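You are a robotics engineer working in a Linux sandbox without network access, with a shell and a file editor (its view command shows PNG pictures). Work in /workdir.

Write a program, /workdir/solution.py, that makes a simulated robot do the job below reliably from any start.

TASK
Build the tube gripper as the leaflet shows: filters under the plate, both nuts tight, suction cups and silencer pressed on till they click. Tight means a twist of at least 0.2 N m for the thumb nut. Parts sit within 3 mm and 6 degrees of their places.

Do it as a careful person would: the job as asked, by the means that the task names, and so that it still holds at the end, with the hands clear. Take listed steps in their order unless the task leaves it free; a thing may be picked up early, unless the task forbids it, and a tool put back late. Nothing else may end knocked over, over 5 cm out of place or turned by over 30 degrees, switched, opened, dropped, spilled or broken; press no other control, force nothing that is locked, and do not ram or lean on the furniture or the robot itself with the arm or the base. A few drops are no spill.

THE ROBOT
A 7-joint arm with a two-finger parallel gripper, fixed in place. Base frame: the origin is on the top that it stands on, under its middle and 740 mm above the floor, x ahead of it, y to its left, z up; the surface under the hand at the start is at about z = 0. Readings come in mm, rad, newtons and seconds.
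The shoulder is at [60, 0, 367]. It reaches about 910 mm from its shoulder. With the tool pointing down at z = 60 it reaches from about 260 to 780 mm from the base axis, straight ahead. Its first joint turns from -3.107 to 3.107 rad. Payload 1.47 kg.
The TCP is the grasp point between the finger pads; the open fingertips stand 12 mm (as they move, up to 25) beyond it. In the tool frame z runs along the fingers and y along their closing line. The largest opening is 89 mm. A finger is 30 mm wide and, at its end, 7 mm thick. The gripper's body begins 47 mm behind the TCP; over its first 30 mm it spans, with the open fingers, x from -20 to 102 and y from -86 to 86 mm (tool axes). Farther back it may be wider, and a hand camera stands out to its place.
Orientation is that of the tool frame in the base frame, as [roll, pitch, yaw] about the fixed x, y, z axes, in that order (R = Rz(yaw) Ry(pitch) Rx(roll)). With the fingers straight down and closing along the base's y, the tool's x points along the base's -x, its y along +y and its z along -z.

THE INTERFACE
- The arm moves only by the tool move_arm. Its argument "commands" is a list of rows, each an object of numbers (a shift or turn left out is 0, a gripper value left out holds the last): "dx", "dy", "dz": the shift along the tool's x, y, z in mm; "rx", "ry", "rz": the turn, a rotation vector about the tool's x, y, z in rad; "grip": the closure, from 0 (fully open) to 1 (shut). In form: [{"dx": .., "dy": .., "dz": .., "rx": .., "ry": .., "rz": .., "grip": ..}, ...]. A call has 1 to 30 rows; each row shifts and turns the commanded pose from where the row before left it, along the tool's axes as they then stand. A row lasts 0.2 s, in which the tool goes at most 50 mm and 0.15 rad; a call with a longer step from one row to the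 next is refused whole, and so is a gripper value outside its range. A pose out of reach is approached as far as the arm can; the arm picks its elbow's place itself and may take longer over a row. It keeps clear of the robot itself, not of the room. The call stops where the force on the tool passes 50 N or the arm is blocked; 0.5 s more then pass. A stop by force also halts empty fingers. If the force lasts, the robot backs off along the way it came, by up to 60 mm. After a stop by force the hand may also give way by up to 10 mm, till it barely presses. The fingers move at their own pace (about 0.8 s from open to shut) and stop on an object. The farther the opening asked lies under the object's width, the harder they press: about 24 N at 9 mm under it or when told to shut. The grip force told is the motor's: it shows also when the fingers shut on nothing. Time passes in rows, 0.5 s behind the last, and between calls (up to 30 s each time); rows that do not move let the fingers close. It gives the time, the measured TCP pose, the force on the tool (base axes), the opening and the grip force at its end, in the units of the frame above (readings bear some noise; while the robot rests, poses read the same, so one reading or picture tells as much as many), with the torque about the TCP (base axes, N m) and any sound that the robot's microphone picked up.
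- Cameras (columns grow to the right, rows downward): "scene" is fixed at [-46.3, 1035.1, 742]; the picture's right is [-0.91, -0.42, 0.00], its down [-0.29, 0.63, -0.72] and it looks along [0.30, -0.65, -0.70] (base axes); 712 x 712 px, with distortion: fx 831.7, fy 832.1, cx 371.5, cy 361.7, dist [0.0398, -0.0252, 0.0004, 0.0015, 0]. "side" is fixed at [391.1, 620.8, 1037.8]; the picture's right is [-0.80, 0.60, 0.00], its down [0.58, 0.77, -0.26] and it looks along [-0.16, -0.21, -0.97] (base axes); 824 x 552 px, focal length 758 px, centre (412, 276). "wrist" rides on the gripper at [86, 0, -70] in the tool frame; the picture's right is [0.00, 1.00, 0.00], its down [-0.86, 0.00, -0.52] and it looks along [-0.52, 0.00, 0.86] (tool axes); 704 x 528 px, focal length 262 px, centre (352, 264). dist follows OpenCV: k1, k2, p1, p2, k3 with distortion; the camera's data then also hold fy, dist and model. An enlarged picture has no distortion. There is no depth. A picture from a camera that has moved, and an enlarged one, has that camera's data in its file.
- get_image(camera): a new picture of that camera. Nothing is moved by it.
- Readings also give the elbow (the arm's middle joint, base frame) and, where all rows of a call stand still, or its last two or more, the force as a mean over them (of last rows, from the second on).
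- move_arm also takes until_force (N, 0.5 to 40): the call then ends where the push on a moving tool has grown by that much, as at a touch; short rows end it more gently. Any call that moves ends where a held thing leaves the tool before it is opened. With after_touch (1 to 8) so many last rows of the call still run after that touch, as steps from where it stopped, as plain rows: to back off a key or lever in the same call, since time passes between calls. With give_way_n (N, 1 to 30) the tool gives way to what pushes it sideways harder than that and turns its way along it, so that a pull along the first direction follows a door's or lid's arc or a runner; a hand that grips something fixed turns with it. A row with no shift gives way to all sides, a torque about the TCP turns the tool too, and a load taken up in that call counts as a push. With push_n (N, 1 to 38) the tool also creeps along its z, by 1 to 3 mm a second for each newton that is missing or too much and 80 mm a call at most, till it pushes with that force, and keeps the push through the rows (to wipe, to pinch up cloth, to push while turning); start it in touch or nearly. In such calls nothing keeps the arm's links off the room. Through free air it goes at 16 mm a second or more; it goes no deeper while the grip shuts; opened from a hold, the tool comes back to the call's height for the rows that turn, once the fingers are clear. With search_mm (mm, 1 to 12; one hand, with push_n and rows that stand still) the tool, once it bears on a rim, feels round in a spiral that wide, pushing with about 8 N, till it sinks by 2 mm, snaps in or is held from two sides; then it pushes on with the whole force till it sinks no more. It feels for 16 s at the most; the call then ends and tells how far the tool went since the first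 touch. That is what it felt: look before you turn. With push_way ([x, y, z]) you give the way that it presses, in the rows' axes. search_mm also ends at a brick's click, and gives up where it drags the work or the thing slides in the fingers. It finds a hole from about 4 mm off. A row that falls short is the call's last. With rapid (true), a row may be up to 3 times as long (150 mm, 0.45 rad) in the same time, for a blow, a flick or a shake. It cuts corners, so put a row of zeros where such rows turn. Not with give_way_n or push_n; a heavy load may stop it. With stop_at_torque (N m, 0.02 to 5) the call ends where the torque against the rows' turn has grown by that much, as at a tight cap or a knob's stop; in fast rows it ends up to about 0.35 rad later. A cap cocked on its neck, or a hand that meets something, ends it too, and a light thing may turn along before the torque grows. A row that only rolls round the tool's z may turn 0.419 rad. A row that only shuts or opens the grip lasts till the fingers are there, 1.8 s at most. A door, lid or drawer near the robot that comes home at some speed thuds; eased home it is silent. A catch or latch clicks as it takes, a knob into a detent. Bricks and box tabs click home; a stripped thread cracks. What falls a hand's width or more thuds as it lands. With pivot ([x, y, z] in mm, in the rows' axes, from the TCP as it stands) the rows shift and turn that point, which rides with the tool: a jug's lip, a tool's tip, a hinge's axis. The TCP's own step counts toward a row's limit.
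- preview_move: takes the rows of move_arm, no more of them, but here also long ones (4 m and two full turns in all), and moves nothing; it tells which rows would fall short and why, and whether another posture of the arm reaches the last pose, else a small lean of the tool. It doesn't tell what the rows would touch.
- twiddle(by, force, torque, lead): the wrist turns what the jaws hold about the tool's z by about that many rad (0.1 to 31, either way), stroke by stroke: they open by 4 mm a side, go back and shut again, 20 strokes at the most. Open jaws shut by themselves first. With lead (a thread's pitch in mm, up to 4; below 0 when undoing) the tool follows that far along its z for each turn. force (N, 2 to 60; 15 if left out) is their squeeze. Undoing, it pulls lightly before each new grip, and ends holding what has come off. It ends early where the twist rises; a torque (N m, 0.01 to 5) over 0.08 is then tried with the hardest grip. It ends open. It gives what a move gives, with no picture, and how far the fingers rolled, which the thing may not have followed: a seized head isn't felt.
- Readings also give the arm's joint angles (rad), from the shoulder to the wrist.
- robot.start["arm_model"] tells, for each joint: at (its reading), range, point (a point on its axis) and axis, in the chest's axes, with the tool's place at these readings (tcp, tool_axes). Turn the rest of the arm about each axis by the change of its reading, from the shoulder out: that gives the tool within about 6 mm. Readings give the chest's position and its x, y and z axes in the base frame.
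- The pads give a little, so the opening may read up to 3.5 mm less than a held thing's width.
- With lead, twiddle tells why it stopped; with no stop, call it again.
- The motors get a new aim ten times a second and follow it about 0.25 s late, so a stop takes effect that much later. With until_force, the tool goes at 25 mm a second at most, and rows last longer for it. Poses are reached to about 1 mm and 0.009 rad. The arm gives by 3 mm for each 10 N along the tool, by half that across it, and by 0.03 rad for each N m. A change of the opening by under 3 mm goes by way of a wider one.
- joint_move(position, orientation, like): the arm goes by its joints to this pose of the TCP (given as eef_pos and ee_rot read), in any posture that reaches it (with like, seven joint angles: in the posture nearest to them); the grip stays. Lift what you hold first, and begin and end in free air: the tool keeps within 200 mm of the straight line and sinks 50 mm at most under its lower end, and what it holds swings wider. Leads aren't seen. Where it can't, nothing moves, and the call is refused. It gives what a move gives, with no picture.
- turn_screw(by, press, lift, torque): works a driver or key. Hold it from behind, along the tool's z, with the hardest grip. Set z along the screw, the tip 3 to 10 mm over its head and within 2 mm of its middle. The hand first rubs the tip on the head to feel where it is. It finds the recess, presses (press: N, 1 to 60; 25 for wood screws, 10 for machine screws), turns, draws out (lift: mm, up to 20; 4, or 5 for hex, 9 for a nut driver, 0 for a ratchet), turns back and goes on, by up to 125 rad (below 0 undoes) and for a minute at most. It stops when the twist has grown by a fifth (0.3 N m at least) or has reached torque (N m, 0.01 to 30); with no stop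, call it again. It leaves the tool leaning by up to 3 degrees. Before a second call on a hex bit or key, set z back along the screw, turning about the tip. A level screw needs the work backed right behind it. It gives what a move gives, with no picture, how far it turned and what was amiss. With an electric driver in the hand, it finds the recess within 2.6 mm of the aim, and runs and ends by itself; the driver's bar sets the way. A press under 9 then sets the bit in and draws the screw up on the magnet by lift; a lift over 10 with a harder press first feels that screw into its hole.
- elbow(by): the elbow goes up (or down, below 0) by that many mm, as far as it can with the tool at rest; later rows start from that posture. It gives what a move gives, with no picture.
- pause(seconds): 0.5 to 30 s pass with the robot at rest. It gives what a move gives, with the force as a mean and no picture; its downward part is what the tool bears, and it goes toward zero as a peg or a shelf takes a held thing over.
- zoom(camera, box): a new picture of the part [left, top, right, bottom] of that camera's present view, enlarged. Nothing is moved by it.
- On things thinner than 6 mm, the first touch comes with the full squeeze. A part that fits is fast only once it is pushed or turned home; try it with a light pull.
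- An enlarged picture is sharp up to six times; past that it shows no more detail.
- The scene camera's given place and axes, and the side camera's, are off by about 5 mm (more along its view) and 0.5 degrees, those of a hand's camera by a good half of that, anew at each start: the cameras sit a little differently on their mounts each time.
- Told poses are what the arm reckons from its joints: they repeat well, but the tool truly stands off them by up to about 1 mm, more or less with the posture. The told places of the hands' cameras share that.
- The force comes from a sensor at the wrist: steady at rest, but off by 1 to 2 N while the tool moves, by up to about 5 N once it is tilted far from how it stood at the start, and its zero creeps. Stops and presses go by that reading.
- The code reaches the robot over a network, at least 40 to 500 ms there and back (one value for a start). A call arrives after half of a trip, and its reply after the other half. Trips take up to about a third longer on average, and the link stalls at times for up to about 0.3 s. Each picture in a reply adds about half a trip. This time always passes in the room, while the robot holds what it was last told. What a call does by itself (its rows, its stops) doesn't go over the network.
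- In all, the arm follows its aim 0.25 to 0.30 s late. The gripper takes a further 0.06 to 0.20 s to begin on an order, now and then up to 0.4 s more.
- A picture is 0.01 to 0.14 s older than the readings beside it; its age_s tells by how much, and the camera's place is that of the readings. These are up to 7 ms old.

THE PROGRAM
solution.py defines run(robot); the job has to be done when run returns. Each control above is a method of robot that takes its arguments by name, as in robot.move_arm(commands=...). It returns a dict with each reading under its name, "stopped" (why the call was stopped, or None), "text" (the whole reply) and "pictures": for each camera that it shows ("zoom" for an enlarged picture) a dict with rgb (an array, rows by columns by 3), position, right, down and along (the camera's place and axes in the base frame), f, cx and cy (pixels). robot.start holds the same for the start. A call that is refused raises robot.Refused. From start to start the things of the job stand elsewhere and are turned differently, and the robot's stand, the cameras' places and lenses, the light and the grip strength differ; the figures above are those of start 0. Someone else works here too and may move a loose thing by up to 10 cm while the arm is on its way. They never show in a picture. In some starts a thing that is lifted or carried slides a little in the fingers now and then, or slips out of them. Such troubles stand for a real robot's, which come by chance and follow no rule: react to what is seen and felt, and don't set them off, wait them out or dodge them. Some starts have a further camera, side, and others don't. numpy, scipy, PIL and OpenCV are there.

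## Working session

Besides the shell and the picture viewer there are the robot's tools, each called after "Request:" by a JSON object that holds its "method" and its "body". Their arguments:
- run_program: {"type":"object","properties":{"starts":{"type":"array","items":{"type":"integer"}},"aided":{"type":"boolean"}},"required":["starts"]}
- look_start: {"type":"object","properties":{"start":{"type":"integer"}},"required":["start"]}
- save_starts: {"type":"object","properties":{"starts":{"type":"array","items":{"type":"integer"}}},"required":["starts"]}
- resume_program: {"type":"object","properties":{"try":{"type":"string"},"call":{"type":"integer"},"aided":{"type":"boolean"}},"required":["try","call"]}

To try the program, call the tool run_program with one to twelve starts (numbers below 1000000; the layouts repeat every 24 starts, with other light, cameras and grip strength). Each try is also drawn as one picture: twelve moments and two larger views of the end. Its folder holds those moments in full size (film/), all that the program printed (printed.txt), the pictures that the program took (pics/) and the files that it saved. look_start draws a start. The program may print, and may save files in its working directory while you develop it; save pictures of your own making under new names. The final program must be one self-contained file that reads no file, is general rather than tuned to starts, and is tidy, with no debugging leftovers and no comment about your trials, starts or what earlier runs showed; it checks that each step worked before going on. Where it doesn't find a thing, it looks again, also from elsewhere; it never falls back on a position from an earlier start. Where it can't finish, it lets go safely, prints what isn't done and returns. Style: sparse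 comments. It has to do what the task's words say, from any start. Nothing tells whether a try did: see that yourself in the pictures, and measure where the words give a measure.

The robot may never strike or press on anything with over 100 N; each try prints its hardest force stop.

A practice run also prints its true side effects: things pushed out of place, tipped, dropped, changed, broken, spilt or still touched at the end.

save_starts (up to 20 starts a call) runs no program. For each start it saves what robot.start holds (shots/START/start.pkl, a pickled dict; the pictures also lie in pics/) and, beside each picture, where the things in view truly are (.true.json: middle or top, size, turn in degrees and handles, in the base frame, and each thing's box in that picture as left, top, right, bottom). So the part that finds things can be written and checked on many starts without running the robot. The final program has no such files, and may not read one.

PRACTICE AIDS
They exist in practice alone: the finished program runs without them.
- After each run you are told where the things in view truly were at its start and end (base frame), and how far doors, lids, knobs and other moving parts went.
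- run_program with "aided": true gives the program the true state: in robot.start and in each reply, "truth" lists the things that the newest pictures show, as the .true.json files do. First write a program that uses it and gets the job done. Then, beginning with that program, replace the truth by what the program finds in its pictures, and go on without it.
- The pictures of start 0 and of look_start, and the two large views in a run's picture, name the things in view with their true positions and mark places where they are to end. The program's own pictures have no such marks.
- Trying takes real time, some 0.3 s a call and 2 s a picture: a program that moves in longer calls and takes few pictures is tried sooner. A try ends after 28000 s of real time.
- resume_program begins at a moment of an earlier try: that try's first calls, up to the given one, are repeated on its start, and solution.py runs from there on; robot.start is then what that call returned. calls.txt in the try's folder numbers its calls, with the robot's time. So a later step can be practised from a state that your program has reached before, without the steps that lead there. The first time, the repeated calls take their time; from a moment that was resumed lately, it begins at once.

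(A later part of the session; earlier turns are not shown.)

```bash
cd /workdir && cat src/30_bench.py src/40_vision.py
```

```text
# ---------------------------------------------------------------- the kit

BODY_TOP = 54
BOARD = box(-361, -161, -97, 63, 0, 6, 'white')
REST = box(169, 387, -121, -33, 0, 6, 'dark')
FIXTURES = [
    box(-117, 117, -28, 28, 32, BODY_TOP, 'white'), rod(0, 0, 31, 8, 32), box(-75, 75, -55, 55, 0, 8, 'dark'),
    rod(-100, 0, 4, BODY_TOP, 84), rod(100, 0, 4, BODY_TOP, 84),
    box(-85, -35, 28, 70, 20, 32), rod(-60, 56, 7.5, 32, 44, 'blue'),
    BOARD, *[rod(x, y, 3, 6, 12) for x in (-317, -261, -206) for y in (33, -17, -68)], rod(-261, -68, 7, 6, 19),
    REST, box(198, 208, -115, -39, 6, 18, 'dark'), box(348, 358, -115, -39, 6, 18, 'dark')]
ROOM = [box(-2000, 2000, -2000, 2000, -100, 0), box(-900, -670, -900, 900, 0, 900), box(-900, 900, -700, -440, 0, 900)]
LEAFLET = [box(-210, 210, -90, 0, 0, 297, 'white').moved(pose([0, 97, 0], turn(0.44 * X)))]
PARCEL = [box(-175, 175, -97, 97, 0, 70, 'bronze')]


class Round:
    """A part that is round about its z, with its middle at the origin.

    It is held at the height grip, with the fingertips one of depths beyond that point.
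    """
    spins, shifts = np.arange(24) * np.pi / 12, (0, -5, 5, -9, 9)

    def __init__(self, name, colour, circles, stack, grip, depths, spots=(), faces=()):
        self.name, self.colour, self.grip, self.depths = name, colour, grip, depths
        self.circles = np.array(circles, float)
        self.solids = [rod(0, 0, r, z0, z1, colour) for r, z0, z1 in stack]
        self.height, self.radius = 2 * stack[-1][2], max(r for r, _, _ in stack)
        self.size = np.hypot(self.radius, self.height / 2)
        wide = self.circles[self.circles[:, 1] > self.radius - 0.3, 0]
        self.flanks = wide if len(wide) > 2 else span(wide[0] + 1.5, wide[1] - 1.5, 3.5)
        core = [ring(0.8 * r, z, 6) for z, r in circles]
        self.spots = [(np.vstack(core), np.zeros(3), 1)] + [(ring(r, z, 12), np.sign(z) * Z, sign) for z, r, sign in spots]
        self.lines = [circle(r, z, 24, facing=np.sign(z)) for z, r in faces]
        self.skin = np.vstack([ring(r, z, 12) for r, z0, z1 in stack for z in (z0, z1)])

    def outline(self, T, eye):
        """Points on the outline as the eye sees it, their outward normals, and which of them count."""
        middle, axis = T[:, None, :3, 3], T[:, None, :3, 2]
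        sight = unit(middle - eye)
        across = unit(np.cross(axis, sight))
        plane = ring(1, 0, 36)
        normals = plane[:, :1] * across + plane[:, 1:2] * np.cross(sight, across)
        rise = dot(normals, axis)[..., None]
        furthest = (rise * self.circles[:, 0] + np.sqrt(np.maximum(1 - rise ** 2, 0)) * self.circles[:, 1]).argmax(-1)
        z, r = self.circles[furthest, :1], self.circles[furthest, 1:]
        points = [middle + z * axis + r * unit(normals - rise * axis)]
        points += [middle + self.flanks[:, None] * axis + side * self.radius * across for side in (-1, 1)]
        normals = [normals] + [np.broadcast_to(side * across, points[1].shape) for side in (-1, 1)]
        points = np.concatenate(points, 1)
        return points, np.concatenate(normals, 1), np.ones(points.shape[:2], bool)


class Plate:
    """The cup plate, with the middle of its slab at the origin."""
    name, colour, height, radius, size = 'cup plate', 'white', 14, 28, 120
    grip, depths, spins, shifts = 0, (4.5, 2.5, 0.5), np.array([0, np.pi]), (0, -12, 12, -24, 24)
    half = np.array([117, 28, 7.0])
    nipples = grid([-50, 0, 50], [-17, 17], [7])

    def __init__(self):
        self.solids = [Solid(pose(), self.half, colour='white')]
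        self.solids += [rod(x, y, r, z, z + h) for x, y, z in self.nipples for r, h in ((8, 5), (3.3, 14))]
        self.spots = [(patch(-110, 110, -22, 22, 7, 15), Z, 1), (np.vstack([ring(2, 7, 4, x) for x in (-100, 100)]), Z, -1)]
        self.lines = [circle(4.6, 7, 20, x) for x in (-100, 100)]
        self.skin = self.solids[0].skin(14)
        self.edges = []
        for k, along in ((0, 1), (1, 0)):
            for side, level in grid([-1, 1], [-1, 1]):
                for step in span(4 - self.half[along], self.half[along] - 4, 6 if k == 0 else 10):
                    out, way = side * np.eye(3)[k], np.eye(3)[along]
                    self.edges.append((out * self.half + level * Z * self.half + step * way, out, level * Z, way))
        self.edges = np.moveaxis(np.array(self.edges), 1, 0)

    def outline(self, T, eye):
        points = put(T, self.edges[0])
        wall, lid, way = (v @ np.swapaxes(T[:, :3, :3], 1, 2) for v in self.edges[1:])
        normals = unit(np.cross(way, points - eye))
        normals *= np.sign(dot(normals, wall + lid))[..., None]
        return points, normals, (dot(wall, eye - points) > 0) != (dot(lid, eye - points) > 0)


FILTER = Round('filter', 'bronze', [(-11, 6.7), (-9.8, 7.9), (9.8, 7.9), (11, 6.7)], [(8, -11, 11)], 5.5, (6.5, 4.5))
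NUT = Round('thumb nut', 'dark', [(-2.5, 13.65), (7, 13.65), (7.5, 13.1)], [(8.6, -7.5, -2.5), (13.8, -2.5, 7.5)], 2.5, (6, 4, 2.5),
            spots=[(7.5, 5.4, -1), (7.5, 8, 1), (-7.5, 7.5, -1)], faces=[(7.5, 6.55), (7.5, 4.3)])
CUP = Round('suction cup', 'blue', [(-12.5, 7.55), (-1, 10.9), (4.5, 11), (11.5, 11.1), (12.5, 11.05)],
            [(7.5, -12.5, -3), (11, -3, 12.5)], 4, (7.5, 5))
SILENCER = Round('silencer', 'dark', [(-21, 2.5), (-11, 7), (-10, 7.75), (20, 7.8), (21, 7)], [(3.5, -21, -11), (8, -11, 21)], 10, (11, 6))
PLATE = Plate()
SHAPES = [FILTER, PLATE, NUT, CUP, SILENCER]
BODY_LINES = [
    *[line([-112, y, BODY_TOP], [112, y, BODY_TOP], 36) for y in (-28, 28)],
    *[line([x, -24, BODY_TOP], [x, 24, BODY_TOP], 12) for x in (-117, 117)],
    *[circle(8.7, BODY_TOP, 32, x) for x in (-50, 0, 50)], circle(7.5, 44, 16, -60, 56), circle(5.7, 44, 16, -60, 56)]


@dataclass(eq=False)
class Seat:
    """Where a part goes. It meets its mate entry above that place, and may be let go up to slack above it."""
    shape: object
    place: tuple
    entry: float
    slack: float
    force: float
    clicks: bool = False


SEATS = [*[Seat(FILTER, (x, 0, 51), 14, 8, 4) for x in (-50, 0, 50)],
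         Seat(PLATE, (0, 0, 61), 30, 0, 10),
         *[Seat(NUT, (x, 0, 75.5), 16, 9, 4) for x in (-100, 100)],
         *[Seat(CUP, (x, y, 86), 8.5, 0, 10, True) for y in (-17, 17) for x in (-50, 0, 50)],
         Seat(SILENCER, (-60, 56, 55), 10, 0, 15, True)]
PITCH, TIGHT = 1.25, 0.35


# ---------------------------------------------------------------- pictures

def ramp(value, off, on):
    return np.clip((value - off) / (on - off), 0, 1)


def log_colour(rgb):
    return np.log(cv2.GaussianBlur(rgb.astype(np.float32), (0, 0), 0.8) + 4)


def mat_colour(rgb):
    """The green bench mat's colour in a wide picture: the yardstick for all other colours."""
    log = log_colour(rgb).reshape(-1, 3)
    return np.median(log[log[:, 1] - (log[:, 0] + log[:, 2]) / 2 > 0.2], 0)


class Picture:
    def __init__(self, data, mat, hand=(), mount=np.zeros(6)):
        self.rgb, self.mat, self.hand = data['rgb'], mat, list(hand)
        self.told = pose(data['position'], np.column_stack([data['right'], data['down'], data['along']]))
        self.f = np.array([data['f'], data.get('fy', data['f'])])
        self.middle = np.array([data['cx'], data['cy']]) - 0.5
        self.bulge = data.get('dist', (0, 0))
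        self.size = np.array(self.rgb.shape[1::-1])
        self.remount(mount)

    def remount(self, mount):
        camera = self.told @ pose(mount[:3], turn(mount[3:]))
        self.mount, self.eye, self.axes = mount, camera[:3, 3], camera[:3, :3]

    def moved(self, T):
        other = copy(self)
        other.told, other.hand = T @ self.told, moved(self.hand, T)
        other.remount(self.mount)
        return other

    @cached_property
    def colours(self):
        """For each colour, how surely each pixel has it."""
        log = log_colour(self.rgb) - self.mat
        light, red, blue = log[..., 1], log[..., 0] - log[..., 1] - 0.33, log[..., 2] - log[..., 1] - 0.19
        green = ramp(red + blue, -0.16, -0.32) * ramp(np.maximum(red, blue), 0.1, 0) * ramp(light, -2.1, -1.7)
        plain = (1 - green) * np.maximum(ramp(np.abs(red - blue), 0.5, 0.3), ramp(log.max(-1), -1.2, -1.6))
        return dict(green=green, dark=plain * ramp(light, 0.2, -0.6), grey=plain * ramp(light, -1.1, -0.7),
                    white=plain * ramp(light, -0.3, 0.3),
                    blue=ramp(blue - red, 0.45, 0.85) * ramp(blue, 0.25, 0.55), bronze=ramp(red - blue, 0.4, 0.8))

    @cached_property
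    def smooth(self):
        return cv2.GaussianBlur(np.sqrt(self.rgb.astype(np.float32) + 4) * 16, (0, 0), 1.0)

    def project(self, points):
        seen = (points - self.eye) @ self.axes
        flat = seen[..., :2] / np.maximum(seen[..., 2:], 1)
        if self.bulge[0]:
            r2 = np.minimum((flat ** 2).sum(-1, keepdims=True), 1)
            flat = flat * (1 + self.bulge[0] * r2 + self.bulge[1] * r2 ** 2)
        return flat * self.f + self.middle

    def sample(self, image, pixels):
        flat = pixels.reshape(-1, 2).astype(np.float32)
        padded = np.pad(flat, ((0, -len(flat) % 256), (0, 0))).reshape(-1, 256, 2)
        values = cv2.remap(image.astype(np.float32, copy=False), padded, None, cv2.INTER_LINEAR)
        return values.reshape(-1, *image.shape[2:])[:len(flat)].reshape(pixels.shape[:-1] + image.shape[2:])

    def read(self, image, points):
        return self.sample(image, self.project(points))

    def sees(self, points, solids=()):
        pixels = self.project(points)
        inside = (pixels > 2).all(-1) & (pixels < self.size - 3).all(-1)
        inside[inside] = ~hidden([*self.hand, *solids], self.eye, points[inside])
        return inside


def fused(pictures, colour, points, solids=()):
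    """How far the pictures that see each point agree on its colour, from -1 to 1."""
    total, count = 0, 0.4
    for picture in pictures:
        seen = picture.sees(points, solids)
        total, count = total + seen * (2 * picture.read(picture.colours[colour], points) - 1), count + seen
    return total / count


def top_of(solid, inset=3):
    (x, y, z), (a, b, c) = solid.frame[:3, 3], solid.half
    return patch(x - a + inset, x + a - inset, y - b + inset, y + b - inset, z + c)


def round_about(solid):
    points = top_of(solid, -30) * [1, 1, 0]
    return points[solid.distance(points) > 8]


def best_match(pictures, marks, reach, turns, middle=np.zeros(3), cell=5):
    """The place and turn on the bench at which groups of points (colour, weight, points) show their colours best."""
    size = int(max(np.abs(points[:, :2]).sum(1).max() for _, _, points in marks) / cell) + 1
    line = np.arange(-reach // cell - size, reach // cell + size + 1) * cell
    levels = {(colour, points[0, 2]) for colour, _, points in marks}
    maps = {(colour, z): fused(pictures, colour, grid(line, line, [z]) + middle).reshape(len(line), -1).astype(np.float32)
            for colour, z in levels}
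    found = []
    for angle in turns:
        kernels = {key: np.zeros((2 * size + 1,) * 2, np.float32) for key in maps}
        for colour, weight, points in marks:
            cells = np.round((points @ turn(angle * Z).T)[:, :2] / cell).astype(int) + size
            np.add.at(kernels[colour, points[0, 2]], tuple(cells.T), weight / len(points))
        score = sum(cv2.matchTemplate(maps[key], kernels[key], cv2.TM_CCORR) for key in maps)
        i, j = np.unravel_index(score.argmax(), score.shape)
        found.append((score[i, j], pose(middle + [line[i + size], line[j + size], 0], turn(angle * Z))))
    score, T = max(found, key=lambda f: f[0])
    return T, score / sum(abs(weight) for _, weight, _ in marks)


STATION_MARKS = [
    ('white', 1, top_of(BOARD)), ('green', 1, round_about(BOARD)), ('grey', 1, top_of(FIXTURES[0])),
    ('green', -0.5, top_of(REST) * [1, 1, 0]), ('green', 0.5, round_about(REST)),
    ('green', 0.5, patch(-110, 110, 100, 130, 0)), ('green', 0.5, patch(-110, 110, -130, -100, 0))]
LEAFLET_MARKS = [
    ('green', 1, patch(-230, 230, 101, 125, 0)), ('green', -1, patch(-205, 205, 70, 93, 0)),
    ('grey', 1, patch(-205, 205, 70, 75, 50)), ('grey', -0.2, patch(216, 240, 70, 75, 50)),
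    ('grey', -0.2, patch(-240, -216, 70, 75, 50))]
PARCEL_MARKS = [
    ('bronze', 1, patch(-155, 155, -80, 80, 55)), ('bronze', 1, patch(-155, 155, 60, 82, 0)),
    ('green', 1, patch(-170, 170, 90, 112, 0)), ('bronze', -0.2, patch(168, 190, -80, 80, 55)),
    ('bronze', -0.2, patch(-190, -168, -80, 80, 55))]
```

```bash
cd /workdir && cat src/50_fit.py src/55_spot.py
```

```text
# ---------------------------------------------------------------- fitting shapes to pictures

def search(score, start, spread, count=500, rounds=6):
    """The best-scoring pose about start, by ever narrower clouds of guesses."""
    rng, best = np.random.default_rng(0), np.zeros((1, 6))
    for k in range(rounds):
        width = 0.55 ** k
        steps = best[rng.integers(len(best), size=count)] + rng.normal(size=(count, 6)) * spread * width
        steps[:len(best)] = best
        scores = score(nudged(start, steps), width)
        best = steps[np.argsort(-scores)[:count // 40]]
    return nudged(start, best[0]), scores.max()


def unexplained(picture, colour, solids):
    """Per pixel 1 for the colour, -1 for another, and 0 where a known thing accounts for it."""
    known = np.zeros(picture.rgb.shape[:2], np.uint8)
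    for solid in [*picture.hand, *solids]:
        if solid.colour == colour:
            points = solid.skin(60)
            points = points[(points - picture.eye) @ picture.axes[:, 2] > 20]
            if len(points):
                cv2.fillConvexPoly(known, cv2.convexHull(picture.project(points).astype(np.int32)), 1)
    return np.minimum(2 * picture.colours[colour] - 1, 1 - cv2.dilate(known, np.ones((3, 3))).astype(np.float32))


def evidence(picture, shape, middle, solids):
    """As unexplained, and 0 too where something stands in front of the shape."""
    cells = grid(np.arange(2, picture.size[1], 4), np.arange(2, picture.size[0], 4))[:, ::-1]
    rays = unit(np.column_stack([(cells - picture.middle) / picture.f, np.ones(len(cells))])) @ picture.axes.T
    depth = np.linalg.norm(middle - picture.eye) - shape.size
    near = [s for s in [*picture.hand, *solids] if s.distance(np.linspace(picture.eye, middle, 20)).min() < 2 * shape.size]
    covered = hidden(near, picture.eye, picture.eye + depth * rays).reshape(-1, len(range(2, picture.size[0], 4)))
    return unexplained(picture, shape.colour, solids) * (1 - cv2.resize(covered.astype(np.float32), tuple(picture.size)))


def shows(picture, shape, T, solids, gap=1.6):
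    """The share of the shape's outline that the picture has at pose T; None if it can't tell."""
    points, normals, counts = (v[0] for v in shape.outline(T[None], picture.eye))
    image = unexplained(picture, shape.colour, solids)
    inner, outer = (picture.read(image, points + side * gap * normals) for side in (-1, 1))
    clear = counts & (np.abs(outer) > 0.05) & picture.sees(points - gap * normals + 2 * unit(picture.eye - points), solids)
    return ramp(inner - outer, 0.2, 0.8)[clear].mean() if clear.sum() > 0.25 * counts.sum() else None


def agreement(shape, pictures, maps, T, gap):
    """How well each pose explains the pictures, up to 1: the colour within the outline and none just outside."""
    total = 0
    for picture, image in zip(pictures, maps):
        points, normals, counts = shape.outline(T, picture.eye)
        step = picture.read(image, points - gap * normals) - picture.read(image, points + gap * normals)
        score, weight = (step * counts).sum(1) / counts.sum(1), 2.0
        for spots, facing, sign in shape.spots:
            shown = dot(T[:, :3, :3] @ facing, unit(picture.eye - T[:, :3, 3])) > 0.2 if facing.any() else 1
            score = score + 0.6 * shown * sign * picture.read(image, put(T, spots)).mean(1)
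            weight = weight + 0.6 * shown
        total = total + score / weight
    return total / len(pictures)


def snap(picture, points, normals, reach, inside=None):
    """The edges in the picture within reach (mm) of model edges: pixels, normals, and which were found."""
    pixels = picture.project(points)
    along = unit(picture.project(points + 0.1 * np.cross(normals, points - picture.eye) / 200) - pixels)
    across = along[:, ::-1] * [1, -1]
    across *= np.sign(dot(across, picture.project(points + 0.1 * normals) - pixels))[:, None]
    reach = max(reach * picture.f[0] / np.linalg.norm(points - picture.eye, axis=1).mean(), 1.5)
    steps = np.arange(-np.ceil(reach) - 2, np.ceil(reach) + 2.1, 0.5)
    probes = pixels[:, None] + steps[:, None] * across[:, None]
    profile = sum(picture.sample(picture.smooth, probes + k * along[:, None]) for k in (-1.5, 0, 1.5)) / 3
    slope = np.linalg.norm(np.gradient(profile, axis=1), axis=2) * 2
    merit = np.minimum(slope, 12 + 0.2 * slope) * np.exp(-(steps / reach) ** 2)
    if inside is not None:
        drop = picture.sample(inside, probes - 3 * across[:, None]) - picture.sample(inside, probes + 3 * across[:, None])
        merit *= ramp(drop, 0.3, 1.2)
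    merit = merit[:, 1:-1] * (slope[:, 1:-1] >= slope[:, 2:]) * (slope[:, 1:-1] > slope[:, :-2])
    rows, peak = np.arange(len(points)), merit.argmax(1) + 1
    before, top, after = (slope[rows, peak + k] for k in (-1, 0, 1))
    offset = steps[peak] + np.clip(0.25 * (before - after) / np.minimum(before - 2 * top + after, -1e-6), -0.5, 0.5)
    return pixels + offset[:, None] * across, across, (merit.max(1) > 0.5) & (top > 2.5)


def face_lines(lines, T, eye):
    shown = [(put(T, p), n @ T[:3, :3].T) for p, n, facing in lines if dot(T[:3, :3] @ facing, unit(eye - T[:3, 3])) > 0.3]
    if not shown:
        return np.zeros((0, 3)), np.zeros((0, 3))
    points, normals = map(np.vstack, zip(*shown))
    along = np.cross(T[:3, 2], normals)
    seen = unit(np.cross(along, points - eye))
    return points, seen * np.sign(dot(seen, normals))[:, None]


def match_edges(picture, T, points, normals, reach, solids, inside=None):
    """Model points (in the frame T) with the picture's edges that go with them."""
    seen = picture.sees(points + 2 * unit(picture.eye - points), solids)
    if not seen.any():
        return np.zeros((0, 3)), np.zeros((0, 2)), np.zeros((0, 2))
    pixels, across, found = snap(picture, points[seen], normals[seen], reach, inside)
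    return put(np.linalg.inv(T), points[seen][found]), pixels[found], across[found]


def misses(picture, T, match):
    """How far, in mm, the model's edges stand from the picture's."""
    points = put(T, match[0])
    return dot(picture.project(points) - match[1], match[2]) * ((points - picture.eye) @ picture.axes[:, 2]) / picture.f[0]


def tamed(errors, scale=0.25):
    return np.sign(errors) * np.sqrt(np.log1p((errors / scale) ** 2))


def refine(shape, pictures, maps, prior, doubt, solids):
    """The pose within about doubt of prior that lays the shape's edges on the pictures'."""
    T = prior
    for reach in (1.6, 1.0, 0.7):
        matches = []
        for picture, image in zip(pictures, maps):
            points, normals, counts = (v[0] for v in shape.outline(T[None], picture.eye))
            matches.append((picture, match_edges(picture, T, points[counts], normals[counts], reach, solids, image)))
            matches.append((picture, match_edges(picture, T, *face_lines(shape.lines, T, picture.eye), reach, solids)))

        def errors(step):
            U = nudged(T, step)
            off = np.r_[U[:3, 3] - prior[:3, 3], turn_of(U[:3, :3] @ prior[:3, :3].T)]
            return np.concatenate([tamed(misses(p, U, m), reach / 3) for p, m in matches] + [off / doubt])

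        T = nudged(T, least_squares(errors, np.zeros(6), x_scale=[1, 1, 1, 0.02, 0.02, 0.02], max_nfev=15).x)
    return T


def rough_fit(shape, pictures, maps, starts, spread, count=500, gap=0.7):
    def score(T, width):
        return agreement(shape, pictures, maps, T, gap + 3 * width)

    return max((search(score, start, spread, count) for start in starts), key=lambda found: found[1])


def fit(shape, pictures, starts, spread, solids=()):
    """The shape's pose in the pictures, sought about each of the starts, and how well it agrees with them."""
    maps = [evidence(p, shape, starts[0][:3, 3], solids) for p in pictures]
    T = rough_fit(shape, pictures, maps, starts, spread)[0]
    T = refine(shape, pictures, maps, T, np.array(spread) / 3 + 0.003, solids)
    return T, agreement(shape, pictures, maps, T[None], 1.0)[0]


def fit_held(shape, picture, T, solids):
    """A held part's pose in the tool's frame, where it was at T unless it has slid."""
    return refine(shape, [picture], [evidence(picture, shape, T[:3, 3], solids)], T, np.array([0.4, 0.3, 0.4, 0.01, 0.02, 0.01]), solids)


def calibrate(pictures, station):
    """The station's pose and the hand camera's place on its mount, from views of the bare body."""
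    def contrast(picture, T, gap):
        points, normals = (np.vstack([edge[k] for edge in BODY_LINES]) for k in (0, 1))
        sides = [picture.read(picture.smooth, put(T, points + side * gap * normals)) for side in (-1, 1)]
        return np.minimum(np.linalg.norm(sides[0] - sides[1], axis=-1), 50).mean(1)

    def station_at(x):
        return nudged(station, np.r_[x[6:8], 0, 0, 0, x[8]])

    def errors(x):
        for picture in pictures:
            picture.remount(x[:6])
        return np.concatenate([tamed(misses(p, station_at(x), m)) for p, m in zip(pictures, matches)] + [x[:3] / 2, x[3:6] / 0.004])

    poses = [search(lambda T, width: contrast(p, T, 0.6 + 4 * width), station, [7, 7, 3, 0, 0, 0.025], 900)[0] for p in pictures]
    x = np.zeros(9)
    for reach in (1.5, 1.5, 1.0, 0.7):
        matches = [match_edges(p, T, *face_lines(BODY_LINES, T, p.eye), reach, ()) for p, T in zip(pictures, poses)]
        x = least_squares(errors, x, x_scale=[1, 1, 1, 0.004, 0.004, 0.004, 1, 1, 0.01]).x
        poses = [station_at(x)] * len(pictures)
    errors(x)
    close = [(np.abs(misses(p, poses[0], m)) < 0.4).sum() for p, m in zip(pictures, matches)]
    return poses[0], x[:6], min(close) / sum(len(edge[0]) for edge in BODY_LINES)


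# ---------------------------------------------------------------- finding loose parts

@dataclass(eq=False)
class Part:
    shape: object
    T: np.ndarray
    quality: float = 1.0
    failures: int = 0

    @property
    def place(self):
        return self.T[:3, 3]

    @property
    def solids(self):
        return moved(self.shape.solids, self.T)


def attitudes(place):
    """Upright, upside down and lying."""
    lying = [turn(k * np.pi / 2 * Z) @ turn(np.pi / 2 * X) for k in range(4)]
    return [pose(place, axes) for axes in (np.eye(3), turn(np.pi * X), *lying)]


def blobs(pictures, maps, points, solids):
    """The middles of small clumps of points on whose colour the pictures agree, clearest first."""
    votes = np.array([p.read(image, points) for p, image in zip(pictures, maps)])
    lively = (votes > 0.3).sum(0) >= 2
    points, votes = points[lively], votes[:, lively]
    if not len(points):
        return []
    seen = np.array([p.sees(points, solids) for p in pictures])
    score = (votes * seen).sum(0) / (seen.sum(0) + 0.5) * ((votes * seen > 0.3).sum(0) >= 2) * (gaps(solids, points) > 2)
    points, score = points[score > 0.2], score[score > 0.2]
    found = []
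    while len(found) < 25 and score.any():
        middle = points[score.argmax()]
        for _ in range(3):
            near = np.linalg.norm((points - middle)[:, :2], axis=1) < 11
            middle = np.average(points[near], 0, score[near] ** 2 + 1e-9)
        if score[near].sum() > 3:
            found.append(middle)
        score[score.argmax()] = 0
        score[np.linalg.norm((points - middle)[:, :2], axis=1) < 18] = 0
    return found


def spot_rounds(pictures, shapes, points, solids):
    """Parts of these shapes, which share a colour, among the points."""
    maps = {p: unexplained(p, shapes[0].colour, solids) for p in pictures}
    parts = []
    for middle in blobs(pictures, list(maps.values()), points, solids):
        shown = [p for p in pictures if p.sees(middle + ring(6, 3, 6), solids).mean() > 0.7]
        shown = sorted(shown, key=lambda p: np.linalg.norm(p.eye - middle))[:4]
        if len(shown) > 1:
            fits = [Part(shape, *rough_fit(shape, shown, [maps[p] for p in shown], attitudes(middle)[::2], [4, 4, 5, 0.4, 0.4, 0.4], 120, 2))
                    for shape in shapes]
            parts.append(max(fits, key=lambda part: part.quality))
    return parts


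def spot_plate(pictures, station, solids):
    maps = {p: unexplained(p, PLATE.colour, solids) for p in pictures}
    cell, rows, columns = 5, np.arange(-700, 700, 5), np.arange(-350, 450, 5)
    points = put(station, grid(rows, columns, [24]))
    seen = np.array([p.sees(points, [s for s in solids if s.half.max() > 50]) for p in pictures])
    votes = np.array([p.read(maps[p], points) for p in pictures])
    plan = ((votes * seen).sum(0) / (seen.sum(0) + 0.5)).reshape(len(rows), -1).astype(np.float32)
    offsets, found = grid(*[np.arange(-28, 29) * cell] * 2, [0]), []
    for angle in np.arange(0, np.pi, 0.08):
        distance = Solid(pose(axes=turn(angle * Z)), PLATE.half).distance(offsets).reshape(57, 57)
        inner, outer = distance <= -4, (distance > 6) & (distance < 22)
        score = cv2.filter2D(plan, -1, (inner / inner.sum() - outer / outer.sum()) / 2)
        found.append((score.max(), pose(points[score.argmax()], station[:3, :3] @ turn(angle * Z))))
    T = max(found, key=lambda f: f[0])[1]
    shown = sorted(pictures, key=lambda p: -p.sees(put(T, PLATE.skin + 8 * Z), solids).mean().round(1) + np.linalg.norm(p.eye - T[:3, 3]) / 2000)[:3]
    return Part(PLATE, *rough_fit(PLATE, shown, [maps[p] for p in shown], [T], [9, 9, 9, 0.2, 0.2, 0.08], 800, 2.5))
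```

```bash
cd /workdir && cat src/57_plan.py src/60_job.py
```

```text
# ---------------------------------------------------------------- planning

def spun(T, spins):
    return nudged(T, np.outer(spins, np.r_[0, 0, 0, T[:3, 2]]))


def displaced(tools, by):
    out = tools.copy()
    out[..., :3, 3] += by
    return out


def between(a, b, step):
    """Poses along the straight way from a to b."""
    whole = np.r_[b[:3, 3] - a[:3, 3], turn_of(b[:3, :3] @ a[:3, :3].T)]
    return nudged(a, np.outer(np.linspace(0, 1, int(np.linalg.norm(whole[:3]) / step) + 2), whole))


def risk(room):
    return np.where(room > 1, 2.5 * np.exp(-np.abs(room) / 3), np.inf)


class Space:
    """The things that the arm has to keep clear of."""

    def __init__(self, solids):
        self.solids = solids
        tops = [s.frame[2, 3] + np.abs(s.frame[2, :3]) @ s.half for s in solids]
        self.floors = [s for s, top in zip(solids, tops) if top < 8.5]
        self.walls = [s for s, top in zip(solids, tops) if top >= 8.5]
        self.tall = [s for s, top in zip(solids, tops) if top > 200 and s.distance(SHOULDER) > 0]

    def room(self, tools, opening, load=np.zeros((0, 3)), solids=None):
        """The least free room round the hand and its load at each of the tool's poses."""
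        points, extra = hand_skin(round(opening))
        points, extra = np.vstack([points, load]), np.r_[extra, np.zeros(len(load))]
        return (gaps(self.solids if solids is None else solids, put(tools, points), 32) - extra).min(-1)

    def arm_room(self, joints):
        return gaps(self.tall, arm_places(joints)[1], 110).min(-1) - 70

    def approach_cost(self, tools, way, opening, shut):
        """The cost of coming to each pose against its way with the fingers open, and of shutting them there."""
        joints, cost = posture(tools)
        checks = [(0, shut, self.floors, 0.3), (0, opening, self.walls, 1), (0, shut, self.walls, 0.1)]
        checks += [(back, opening, self.walls, 0.3) for back in (12, 28, STAND_OFF)]
        cost += posture(displaced(tools, STAND_OFF * way))[1] / 2
        for back, width, solids, weight in checks:
            able = np.isfinite(cost)
            if able.any():
                cost[able] += weight * risk(self.room(displaced(tools, back * way)[able], width, solids=solids))
        return cost + risk(self.arm_room(joints))

    def route(self, start, joints, goal, openings, load):
        """A free way: straight to a first pose, by the joints to a second, and straight on to the goal."""
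        def stops(tool):
            inward = unit((SHOULDER - tool[:3, 3]) * [1, 1, 0])
            tools = np.array([shifted(tool, up * Z + pull * inward) for up, pull in grid([0, 35, 80, 140, 230], [0, 70, -70])])
            angles, cost = posture(tools)
            return tools, angles, 30 * cost + np.linalg.norm(tools[:, :3, 3] - tool[:3, 3], axis=1)

        @lru_cache(None)
        def leg_is_free(end, k):
            tools = between((start, goal)[end], (firsts, seconds)[end][k], 15)
            room = self.room(tools, openings[end], load)
            return room.min() > min(room[0] - 1, 8) and self.room(tools[-1], max(openings), load) > 20

        def path(choice):
            i, j, high = choices[choice]
            ends = np.array([first_joints[i] + drift, second_joints[j]])
            middle = np.array([[ends[:, 0].mean(), -0.1, 0, 2.0, 0, 1.24, ends[:, 6].mean()]])
            return np.vstack([ends[:1], middle[:high], ends[1:]])

        def penalty(chunk):
            i, j, _ = choices[chunk[0]]
            if not (leg_is_free(0, i) and leg_is_free(1, j)):
                return np.inf
            corners = path(chunk[0])
            angles = np.vstack([np.linspace(a, b, int(np.abs(b - a).max() / 0.06) + 2) for a, b in zip(corners, corners[1:])])
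            return 0 if self.arm_room(angles).min() > 5 and self.room(arm_places(angles)[0], openings[1], load).min() > 17 else np.inf

        (firsts, first_joints, first_cost), (seconds, second_joints, second_cost) = stops(start), stops(goal)
        first_cost[0], drift = 0, joints - first_joints[0]
        choices = grid(range(len(firsts)), range(len(seconds)), [0, 1]).astype(int)
        best, _ = cheapest(first_cost[choices[:, 0]] + second_cost[choices[:, 1]] + 350 * choices[:, 2], penalty, 1)
        if best is None:
            raise Trouble('no free way for the arm')
        return firsts[choices[best, 0]], path(best), seconds[choices[best, 1]]

    def viewpoint(self, target, distance, slant, others, joints):
        """A pose that looks at the target from another side than the other rays, and its own ray."""
        spin, lean, off, far = grid(np.linspace(-2.6, 2.6, 13), [-0.3, 0, 0.3, 0.55], [0.3, 0.52, 0.72], [1, 1.25, 1.55]).T
        tools = facing_down(target, spin, lean)
        rays = np.einsum('nij,nj->ni', tools[:, :3, :3], np.column_stack([-np.sin(off), 0 * off, np.cos(off)]))
        eyes = target - distance * far[:, None] * rays
        tools[:, :3, 3] = eyes - tools[:, :3, :3] @ CAMERA[:3, 3]
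        angles, cost = posture(tools)
        cost += np.abs(lean) + 2 * (far - 1) + 2 * np.abs(angle_between(rays, -Z) - slant) + 0.15 * np.abs(angles - joints).max(1)
        cost += (distance > 240) * 3 * (off - 0.3) + sum(4 * np.maximum(1.0 - angle_between(rays, ray), 0) for ray in others)
        marks = target + grid([-8, 8], [-8, 8], [0, 6])
        blinds = [s for s in self.walls if s.distance(marks).min() > 1]

        def penalty(chunk):
            free = (self.room(tools[chunk], WIDEST) > 21) & (self.arm_room(angles[chunk]) > 10)
            return np.where(free, 6 * hidden(blinds, eyes[chunk, None], np.tile(marks, (len(chunk), 1, 1))).mean(1), np.inf)

        best, _ = cheapest(cost, penalty)
        if best is None:
            raise Trouble('no free place to look from')
        return tools[best], rays[best]

    def best_pose(self, tools, ways, shape, extra=0):
        """Of the tool's poses about a part the one that is best to come to, the opening for it, and the cost."""
        ways, width, best = np.broadcast_to(ways, (len(tools), 3)), 2 * shape.radius, (None, None, np.inf)
        prior = posture(tools)[1] + lean_cost(tools) + extra
        for margin, price in ((14, 0), (7, 0.5)):
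            index, cost = cheapest(np.where(prior + price < best[2], lean_cost(tools) + extra + price, np.inf),
                                   lambda k: self.approach_cost(tools[k], ways[k], width + margin, width), 12)
            if cost < best[2]:
                best = tools[index], width + margin, cost
        return best

    def grasp(self, part, goals):
        """The best way to take the part so that it can be put at one of the goals: tool pose, opening and cost."""
        grips, prices = ways_to_hold(part.shape)
        picks, puts = spun(level(part), part.shape.spins) @ grips[:, None], goals @ grips[:, None]
        least = [(posture(tools)[1] + lean_cost(tools)).min(1) for tools in (picks, puts)]
        found = {}

        def penalty(chunk):
            k = chunk[0]
            found[k] = self.best_pose(picks[k], -picks[k, :, :3, 2], part.shape, self.snag(part, picks[k]))
            if found[k][0] is None:
                return np.inf
            return found[k][2] - least[0][k] + self.best_pose(puts[k], Z, part.shape)[2] - least[1][k]

        best, cost = cheapest(prices + least[0] + least[1], penalty, 1)
        return (None, None, cost) if best is None else (*found[best][:2], cost)

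    def snag(self, part, tools):
        """The cost of what the part would brush against as each tool draws it out."""
        skin = put(part.T, part.shape.skin)
        room = gaps(self.walls, skin - tools[:, None, None, :3, 2] * np.array([8, 18, 30, 45])[:, None, None]).min((1, 2))
        return np.clip(-room, 0, 6) ** 2 / 2


def lean_cost(tools):
    lean = angle_between(tools[..., :3, 2], -Z)
    return np.where(lean < 1.2, lean ** 2, np.inf)


def level(part):
    """The part's pose; a round one's spun about its axis so that its y lies level."""
    if part.shape is PLATE:
        return part.T
    axis = part.T[:3, 2] * (-1 if part.shape is FILTER and part.T[2, 2] < 0 else 1)
    across = unit(np.cross(Z + 1e-6 * X, axis))
    return pose(part.place, np.column_stack([np.cross(across, axis), across, axis]))


@lru_cache(None)
def ways_to_hold(shape):
    """The tool's poses in the shape's frame, and how much worse each one holds than the best."""
    lean, rank, shift = grid(np.radians(np.arange(-130, 131, 10)), range(len(shape.depths)), shape.shifts).T
    grips = nudged(pose(shape.grip * Z, DOWN), np.outer(lean, np.r_[0, 0, 0, Y]))
    grips[:, :3, 3] += grips[:, :3, 2] * (np.take(shape.depths, rank.astype(int)) - tip_depth(2 * shape.radius))[:, None]
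    grips[:, :3, 3] += shift[:, None] * (X if shape is PLATE else grips[:, :3, 0])
    return grips, 0.6 * np.abs(lean) + 0.4 * rank + np.abs(shift) / max(shape.shifts)


# ---------------------------------------------------------------- what is where

class Bench:
    def __init__(self):
        self.station, self.fixed, self.done, self.loose = pose(), STAND, [], []

    def locate(self, pictures, anew):
        """Finds the station with the leaflet and the parcels behind it."""
        def match(marks, reach, turns, place):
            yaw = turn_of(self.station[:3, :3])[2]
            return best_match(pictures, marks, reach, yaw + turns, put(self.station, place))[0]

        if anew:
            self.station = best_match(pictures, STATION_MARKS, 750, np.arange(0, 2 * np.pi, 0.075), cell=8)[0]
        self.station = match(STATION_MARKS, 45, np.linspace(-0.08, 0.08, 9), [0, 0, 0])
        self.backdrop = STAND + moved(LEAFLET, match(LEAFLET_MARKS, 100, np.linspace(-0.3, 0.3, 21), [0, -320, 0]))
        for x in (-430, 430):
            self.backdrop += moved(PARCEL, match(PARCEL_MARKS, 40, np.linspace(-0.12, 0.12, 7), [x, -318, 0]))

    def home(self, seat):
        return self.station @ pose(seat.place)

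    def solids(self, but=None, loose=True):
        mounted = [s for seat in self.done if seat is not but for s in moved(seat.shape.solids, self.home(seat))]
        lying = [s for part in self.loose if loose and part is not but for s in part.solids]
        return self.backdrop + moved(FIXTURES + ROOM, self.station) + mounted + lying

    def space(self, but=None):
        return Space(self.solids(but))

    def is_gone(self, part, pictures):
        points = put(part.T, part.shape.spots[0][0])
        for picture in pictures:
            seen = picture.sees(points, self.solids(part))
            if seen.mean() > 0.7 and picture.read(picture.colours[part.shape.colour], points[seen]).mean() < 0.12:
                return True
        return False

    def update(self, pictures, middle, reach):
        """Brings the list of loose parts within reach of the middle up to date."""
        self.loose = [p for p in self.loose if np.linalg.norm(p.place - middle) > reach or not self.is_gone(p, pictures)]
        if reach > 150 and PLATE not in [thing.shape for thing in self.done + self.loose]:
            self.add(spot_plate(pictures, self.station, self.solids()))
        points = np.vstack([grid(np.arange(-600, 600, 3), np.arange(-250, 380, 3), [9, 17, 27]),
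                            grid(np.arange(-117, 117, 3), np.arange(-27, 28, 3), [64, 78])])
        points = put(self.station, points)
        points = points[np.linalg.norm((points - middle)[:, :2], axis=1) < reach]
        for shapes in ([FILTER], [CUP], [NUT, SILENCER]):
            for part in sorted(spot_rounds(pictures, shapes, points, self.solids()), key=lambda part: -part.quality):
                self.add(part)

    def add(self, part):
        twins = [p for p in self.loose if p.shape.colour == part.shape.colour and np.linalg.norm(p.place - part.place) < 16]
        if part.quality > 0.33 and not twins and gaps(self.solids(), part.place[None])[0] > 0:
            self.loose.append(part)

    def free_spots(self, part):
        """A few places on the mat with room to put the part down and to take it up again."""
        spots = put(self.station, grid(np.arange(-480, 481, 20), np.arange(-170, 261, 20), [0]))
        others = [s for s in self.solids(part) if s.frame[2, 3] > 0]
        room = gaps(others, spots + 3 * Z, 200) - part.shape.size
        room = np.minimum(room, gaps(others, spots + 70 * Z, 200) - part.shape.size)
        cost = np.abs(np.linalg.norm((spots - SHOULDER)[:, :2], axis=1) - 520) / 100 - np.minimum(room, 110) / 25
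        cost += np.where(room > 20, np.linalg.norm(spots - part.place, axis=1) / 400, np.inf)
        chosen = []
        while len(chosen) < 3 and np.isfinite(cost).any():
            chosen.append(spots[cost.argmin()])
            cost[np.linalg.norm(spots - chosen[-1], axis=1) < 120] = np.inf
        return chosen

    def rests(self, part, lying):
        """Poses in which the part could stand, or lie, on the mat."""
        shape = part.shape
        axes = [turn(side * np.pi / 2 * Y) for side in (-1, 1)] if lying else [np.eye(3)]
        height = shape.radius if lying else shape.height / 2
        return np.array([pose(spot + height * Z, turn(spin * Z) @ a) for spot in self.free_spots(part)
                         for a in axes for spin in np.arange(0, 2 * np.pi, np.pi / 8)])


# ---------------------------------------------------------------- the job

class Job:
    def __init__(self, robot):
        self.robot, self.arm, self.bench = robot, Arm(robot), Bench()
        self.held, self.mount, self.surveys = None, np.zeros(6), 0
        self.mat = mat_colour(robot.start['pictures']['scene']['rgb'])
        self.lens = Picture(robot.start['pictures']['wrist'], self.mat).moved(np.linalg.inv(self.arm.tool))

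    # moving and looking

    def travel(self, tool, opening=None):
        arm = self.arm
        load = put(self.held.T, self.held.shape.skin) if self.held else np.zeros((0, 3))
        first, corners, second = self.bench.space().route(arm.tool, arm.joints, tool, (arm.opening, opening or arm.opening), load)
        if opening and abs(opening - arm.opening) > 1 or not np.allclose(first, arm.tool):
            arm.follow([] if np.allclose(first, arm.tool) else [first], opening=opening)
        for k in range(1, len(corners)):
            arm.swing(corners[k - 1], corners[k], second if k == len(corners) - 1 else None)
        if not np.allclose(second, tool):
            arm.follow([tool])

    def hand(self):
        return moved(finger_solids(self.arm.opening) + body_solids(self.arm.opening), self.arm.tool)

    def shoot(self, target=None, field=None):
        """A picture from the hand's camera; with field, enlarged to that many mm about the target."""
        if field is None:
            return Picture(self.robot.get_image(camera='wrist')['pictures']['wrist'], self.mat, self.hand(), self.mount)
        lens, target = self.lens, put(np.linalg.inv(self.arm.tool), target)
        half = np.clip(field * lens.f[0] / np.linalg.norm(target - lens.eye) / lens.size[1], 1 / 6, 0.99) * lens.size / 2
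        middle = np.clip(lens.project(target), half, lens.size - half)
        reply = self.robot.zoom(camera='wrist', box=np.round(np.r_[middle - half, middle + half]).astype(int).tolist())
        return Picture(reply['pictures']['zoom'], self.mat, self.hand(), self.mount)

    def views(self, target, count, distance, slant, field=None):
        pictures, rays = [], []
        for _ in range(count):
            tool, ray = self.bench.space().viewpoint(target, distance, slant, rays, self.arm.joints)
            self.travel(tool, WIDEST)
            pictures.append(self.shoot(target, field))
            rays.append(ray)
        return pictures

    def wide_views(self, x, y=20):
        return self.views(put(self.bench.station, [x, y, 56]), 3, 330, 0.5)

    def get_bearings(self):
        """Finds the station, measures it and the camera's mount, and lists the loose parts."""
        bench = self.bench
        pictures = [Picture(data, mat_colour(data['rgb']), self.hand()) for data in self.robot.start['pictures'].values()]
        for _ in range(3):
            bench.locate(pictures, anew=True)
            wide = self.wide_views(0)
            self.mat = np.median([mat_colour(p.rgb) for p in wide], 0)
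            for picture in wide:
                picture.mat = self.mat
            bench.locate(wide, anew=False)
            station, mount, quality = calibrate(self.views(put(bench.station, [0, 10, 56]), 4, 220, 0.5, 220), bench.station)
            if quality > 0.35:
                break
            pictures += wide
        else:
            raise Trouble('the body was not found')
        self.mount = mount
        for picture in wide + [self.lens]:
            picture.remount(mount)
        wide += self.wide_views(330) + self.wide_views(-330)
        bench.locate(wide, anew=False)
        bench.station = station
        bench.update(wide, station[:3, 3], 800)

    def survey(self):
        self.surveys += 1
        y = (20, 140, -60)[self.surveys % 3]
        self.bench.update([p for x in (300, 0, -300) for p in self.wide_views(x, y)], self.bench.station[:3, 3], 800)

    def look_round(self, place):
        self.bench.update(self.views(place * [1, 1, 0] + 40 * Z, 3, 280, 0.5), place, 220)

    def inspect(self, part):
        """Measures a part from close by, and its neighbours with it; whether it is there."""
        bench, big = self.bench, part.shape is PLATE
        pictures = self.views(part.place, 2, *((280, 0.5, 320) if big else (220, 0.68, 160)))
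        solids = bench.solids(part)
        starts, spread = ([part.T], [7, 7, 7, 0.12, 0.12, 0.06]) if big else (attitudes(part.place), [5, 5, 4, 0.35, 0.35, 0.35])
        fits = [(shape, *fit(shape, pictures, starts, spread, solids)) for shape in SHAPES if shape.colour == part.shape.colour]
        shape, T, quality = max(fits, key=lambda f: f[2])
        there = quality > 0.3 and all((shows(p, shape, T, solids) or 1) > 0.55 for p in pictures)
        if there:
            if not big and T[2, 2] > np.cos(0.07):
                T = pose(T[:3, 3])
            part.shape, part.T, part.quality = shape, T, 1
        else:
            bench.loose.remove(part)
        bench.update(pictures, part.place, 85)
        return there

    def find(self, shape):
        surveys = 0
        for _ in range(12):
            likely = [p for p in self.bench.loose if p.shape is shape or p.shape.colour == shape.colour and p.quality < 0.7]
            if likely:
                part = min(likely, key=lambda p: (p.shape is not shape, p.failures, -p.quality))
                sure = part.quality > 0.6
                if self.inspect(part):
                    if part.shape is shape:
                        return part
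                elif sure:
                    self.look_round(part.place)
            elif surveys < 2:
                surveys += 1
                self.survey()
        raise Trouble(f'no {shape.name} was found')

    # handling parts

    def holds(self, shape):
        return abs(self.arm.opening - 2 * shape.radius) < 2.5

    def pick(self, part, tool, opening):
        arm, bench = self.arm, self.bench
        before = shifted(tool, -STAND_OFF * tool[:3, 2])
        self.travel(before, opening)
        arm.settle(before)
        seen = shows(self.shoot(part.place, 3 * part.shape.size), part.shape, part.T, bench.solids(part), 2.2)
        if seen is not None and seen < 0.55:
            raise Trouble(f'the {part.shape.name} has moved')
        arm.feel(tool, 4)
        if np.linalg.norm(arm.tool[:3, 3] - tool[:3, 3]) > 2.5:
            raise Trouble('the fingers touched something')
        arm.open(0)
        if not self.holds(part.shape):
            raise Trouble(f'the {part.shape.name} was missed')
        bench.loose.remove(part)
        self.held = Part(part.shape, np.linalg.inv(arm.tool) @ part.T, failures=part.failures)
        self.square_up()
        if arm.feel(before, 12):
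            raise Trouble(f'the {part.shape.name} did not come free')

    def square_up(self):
        """The flat pads centre the held part and turn its y along theirs."""
        held = self.held
        axis = unit(held.T[:3, 2] * [1, 0, 1])
        if held.shape is FILTER and axis[2] > 0:
            axis = -axis
        held.T = pose(held.place * [1, 0, 1], np.column_stack([np.cross(-Y, axis), -Y, axis]))

    def check_hold(self):
        """Measures how the part sits in the fingers."""
        held, back = self.held, np.linalg.inv(self.arm.tool)
        if self.holds(held.shape):
            picture = self.shoot(put(self.arm.tool, held.place), 3.2 * held.shape.size).moved(back)
            solids = moved(self.bench.solids(), back)
            held.T = fit_held(held.shape, picture, held.T, solids)
            self.square_up()
            return
        raise Trouble(f'the {held.shape.name} was lost')

    def hover(self, goals, height):
        """Brings the held part over the best of the goals; the tool's pose at that goal, and the opening to let go."""
        def choose(extra):
            tools = goals @ np.linalg.inv(self.held.T)
            turns = Rotation.from_matrix(tools[:, :3, :3] @ self.arm.tool[:3, :3].T).magnitude()
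            shifts = np.linalg.norm(tools[:, :3, 3] - self.arm.tool[:3, 3], axis=1) / 100
            tool, opening, _ = self.bench.space().best_pose(tools, Z, self.held.shape, extra * (turns + shifts))
            if tool is None:
                raise Trouble(f'the {self.held.shape.name} cannot be put down as it is held')
            return tool, opening

        tool, opening = choose(0.05)
        for _ in range(3):
            self.travel(shifted(tool, height * Z))
            self.check_hold()
            tool, opening = choose(2)
            if Rotation.from_matrix(tool[:3, :3] @ self.arm.tool[:3, :3].T).magnitude() < 0.3:
                return tool, opening
        raise Trouble(f'the {self.held.shape.name} keeps turning in the fingers')

    def let_go(self, opening):
        self.arm.open(opening)
        self.held = None
        self.arm.follow([shifted(self.arm.tool, STAND_OFF * Z)], 25)

    def put_down(self, goals):
        tool, opening = self.hover(goals, 35)
        self.arm.settle(shifted(tool, 10 * Z))
        self.arm.feel(shifted(tool, -1.5 * Z), 4, 2.5)
        part = Part(self.held.shape, self.arm.tool @ self.held.T, failures=self.held.failures)
        self.let_go(opening)
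        self.bench.loose.append(part)

    def insert(self, seat):
        arm, home = self.arm, self.bench.home(seat)
        tool, opening = self.hover(self.seat_poses(seat), seat.entry - seat.slack + 16)
        arm.settle(shifted(tool, (seat.entry - seat.slack + 4) * Z))
        clicked = False

        def is_home():
            nonlocal clicked
            clicked = clicked or bool(arm.reply.get('heard'))
            return short() < seat.slack + 2 and clicked >= seat.clicks

        def short():
            return put(arm.tool, self.held.place)[2] - home[2, 3]

        arm.feel(shifted(tool, -(seat.slack + 4) * Z), seat.force, 2)
        if not is_home():
            arm.move([{}] * 10, push_n=seat.force + 6, search_mm=3, push_way=(-Z @ arm.tool[:3, :3]).tolist())
        if not is_home():
            raise Trouble(f'the {seat.shape.name} did not go home')
        self.let_go(opening)

    def seat_poses(self, seat):
        return spun(shifted(self.bench.home(seat), seat.slack * Z), seat.shape.spins)

    def tighten(self, seat):
        """Screws down the nut that sits on its stud."""
        arm, home = self.arm, self.bench.home(seat)
        lowest = home @ pose((tip_depth(2 * NUT.radius) - 3) * Z, DOWN)
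        tool = self.bench.space(seat).best_pose(spun(shifted(lowest, 7.5 * Z), NUT.spins), Z, NUT)[0]
        if tool is None:
            raise Trouble('the nut is out of reach')
        self.travel(shifted(tool, STAND_OFF * Z), 42)
        arm.follow([tool], 20)
        for _ in range(5):
            arm.settle(pose([*home[:2, 3], max(arm.tool[2, 3], lowest[2, 3])], swing(arm.tool[:3, 2], -Z) @ arm.tool[:3, :3]))
            reply = arm.note(self.robot.twiddle(by=5 * np.pi, lead=PITCH, torque=TIGHT))
            if reply['stopped']:
                break
        arm.follow([shifted(arm.tool, STAND_OFF * Z)], 25)
        if 'torque' not in (reply['stopped'] or ''):
            raise Trouble('the nut did not get tight')

    def is_seated(self, seat, pictures):
        scores = [shows(p, seat.shape, self.bench.home(seat), self.bench.solids(seat), 1.8) for p in pictures]
        return max([score for score in scores if score is not None], default=1) > 0.6

    def fetch(self, seat):
        """Takes up a part for the seat; whether it is held fit to go there, or was only put down in a better way."""
        part = self.find(seat.shape)
        part.failures += 1
        space, plans = self.bench.space(part), []
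        options = [(0, self.seat_poses(seat)), (3, self.bench.rests(part, False))]
        if part.shape is not PLATE and part.T[2, 2] < -0.3:
            options.append((5, self.bench.rests(part, True)))
        for price, goals in options:
            if not plans or min(plan[0] for plan in plans) > price + 1:
                tool, opening, cost = space.grasp(part, goals)
                plans.append((cost + price, price, tool, opening, goals))
        _, price, tool, opening, goals = min(plans, key=lambda plan: plan[0])
        if tool is None:
            raise Trouble(f'the {part.shape.name} cannot be gripped where it is')
        self.pick(part, tool, opening)
        if price:
            self.put_down(goals)
        return not price

    def recover(self):
        """Gets the hand empty and clear after something went wrong."""
        arm, held = self.arm, self.held
        if held and arm.opening > 5:
            arm.feel(shifted(arm.tool, 40 * Z), 20)
            self.put_down(self.bench.rests(Part(held.shape, arm.tool @ held.T), False))
            return
        self.held = None
        arm.open(min(max(arm.opening, 16) + 8, WIDEST))
        arm.feel(shifted(arm.tool, -STAND_OFF * arm.tool[:3, 2]), 15)
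        if held:
            self.look_round(arm.tool[:3, 3])

    def fill(self, seat):
        for _ in range(8):
            try:
                if not self.fetch(seat):
                    continue
                self.insert(seat)
                self.bench.done.append(seat)
                if seat.shape is NUT:
                    self.tighten(seat)
                if self.is_seated(seat, [self.shoot(self.bench.home(seat)[:3, 3], 4 * seat.shape.size)]):
                    return
                raise Trouble(f'the {seat.shape.name} does not sit right')
            except (Trouble, self.robot.Refused) as trouble:
                print(f'Trying again: {trouble}.')
                if seat in self.bench.done:
                    self.bench.done.remove(seat)
                    self.bench.loose.append(Part(seat.shape, self.bench.home(seat)))
                self.recover()
        raise Trouble(f'the {seat.shape.name} could not be fitted')

    def build(self):
        self.get_bearings()
        for seat in SEATS:
            self.fill(seat)
        self.arm.follow([shifted(self.arm.tool, 80 * Z)])


def run(robot):
    Job(robot).build()
```

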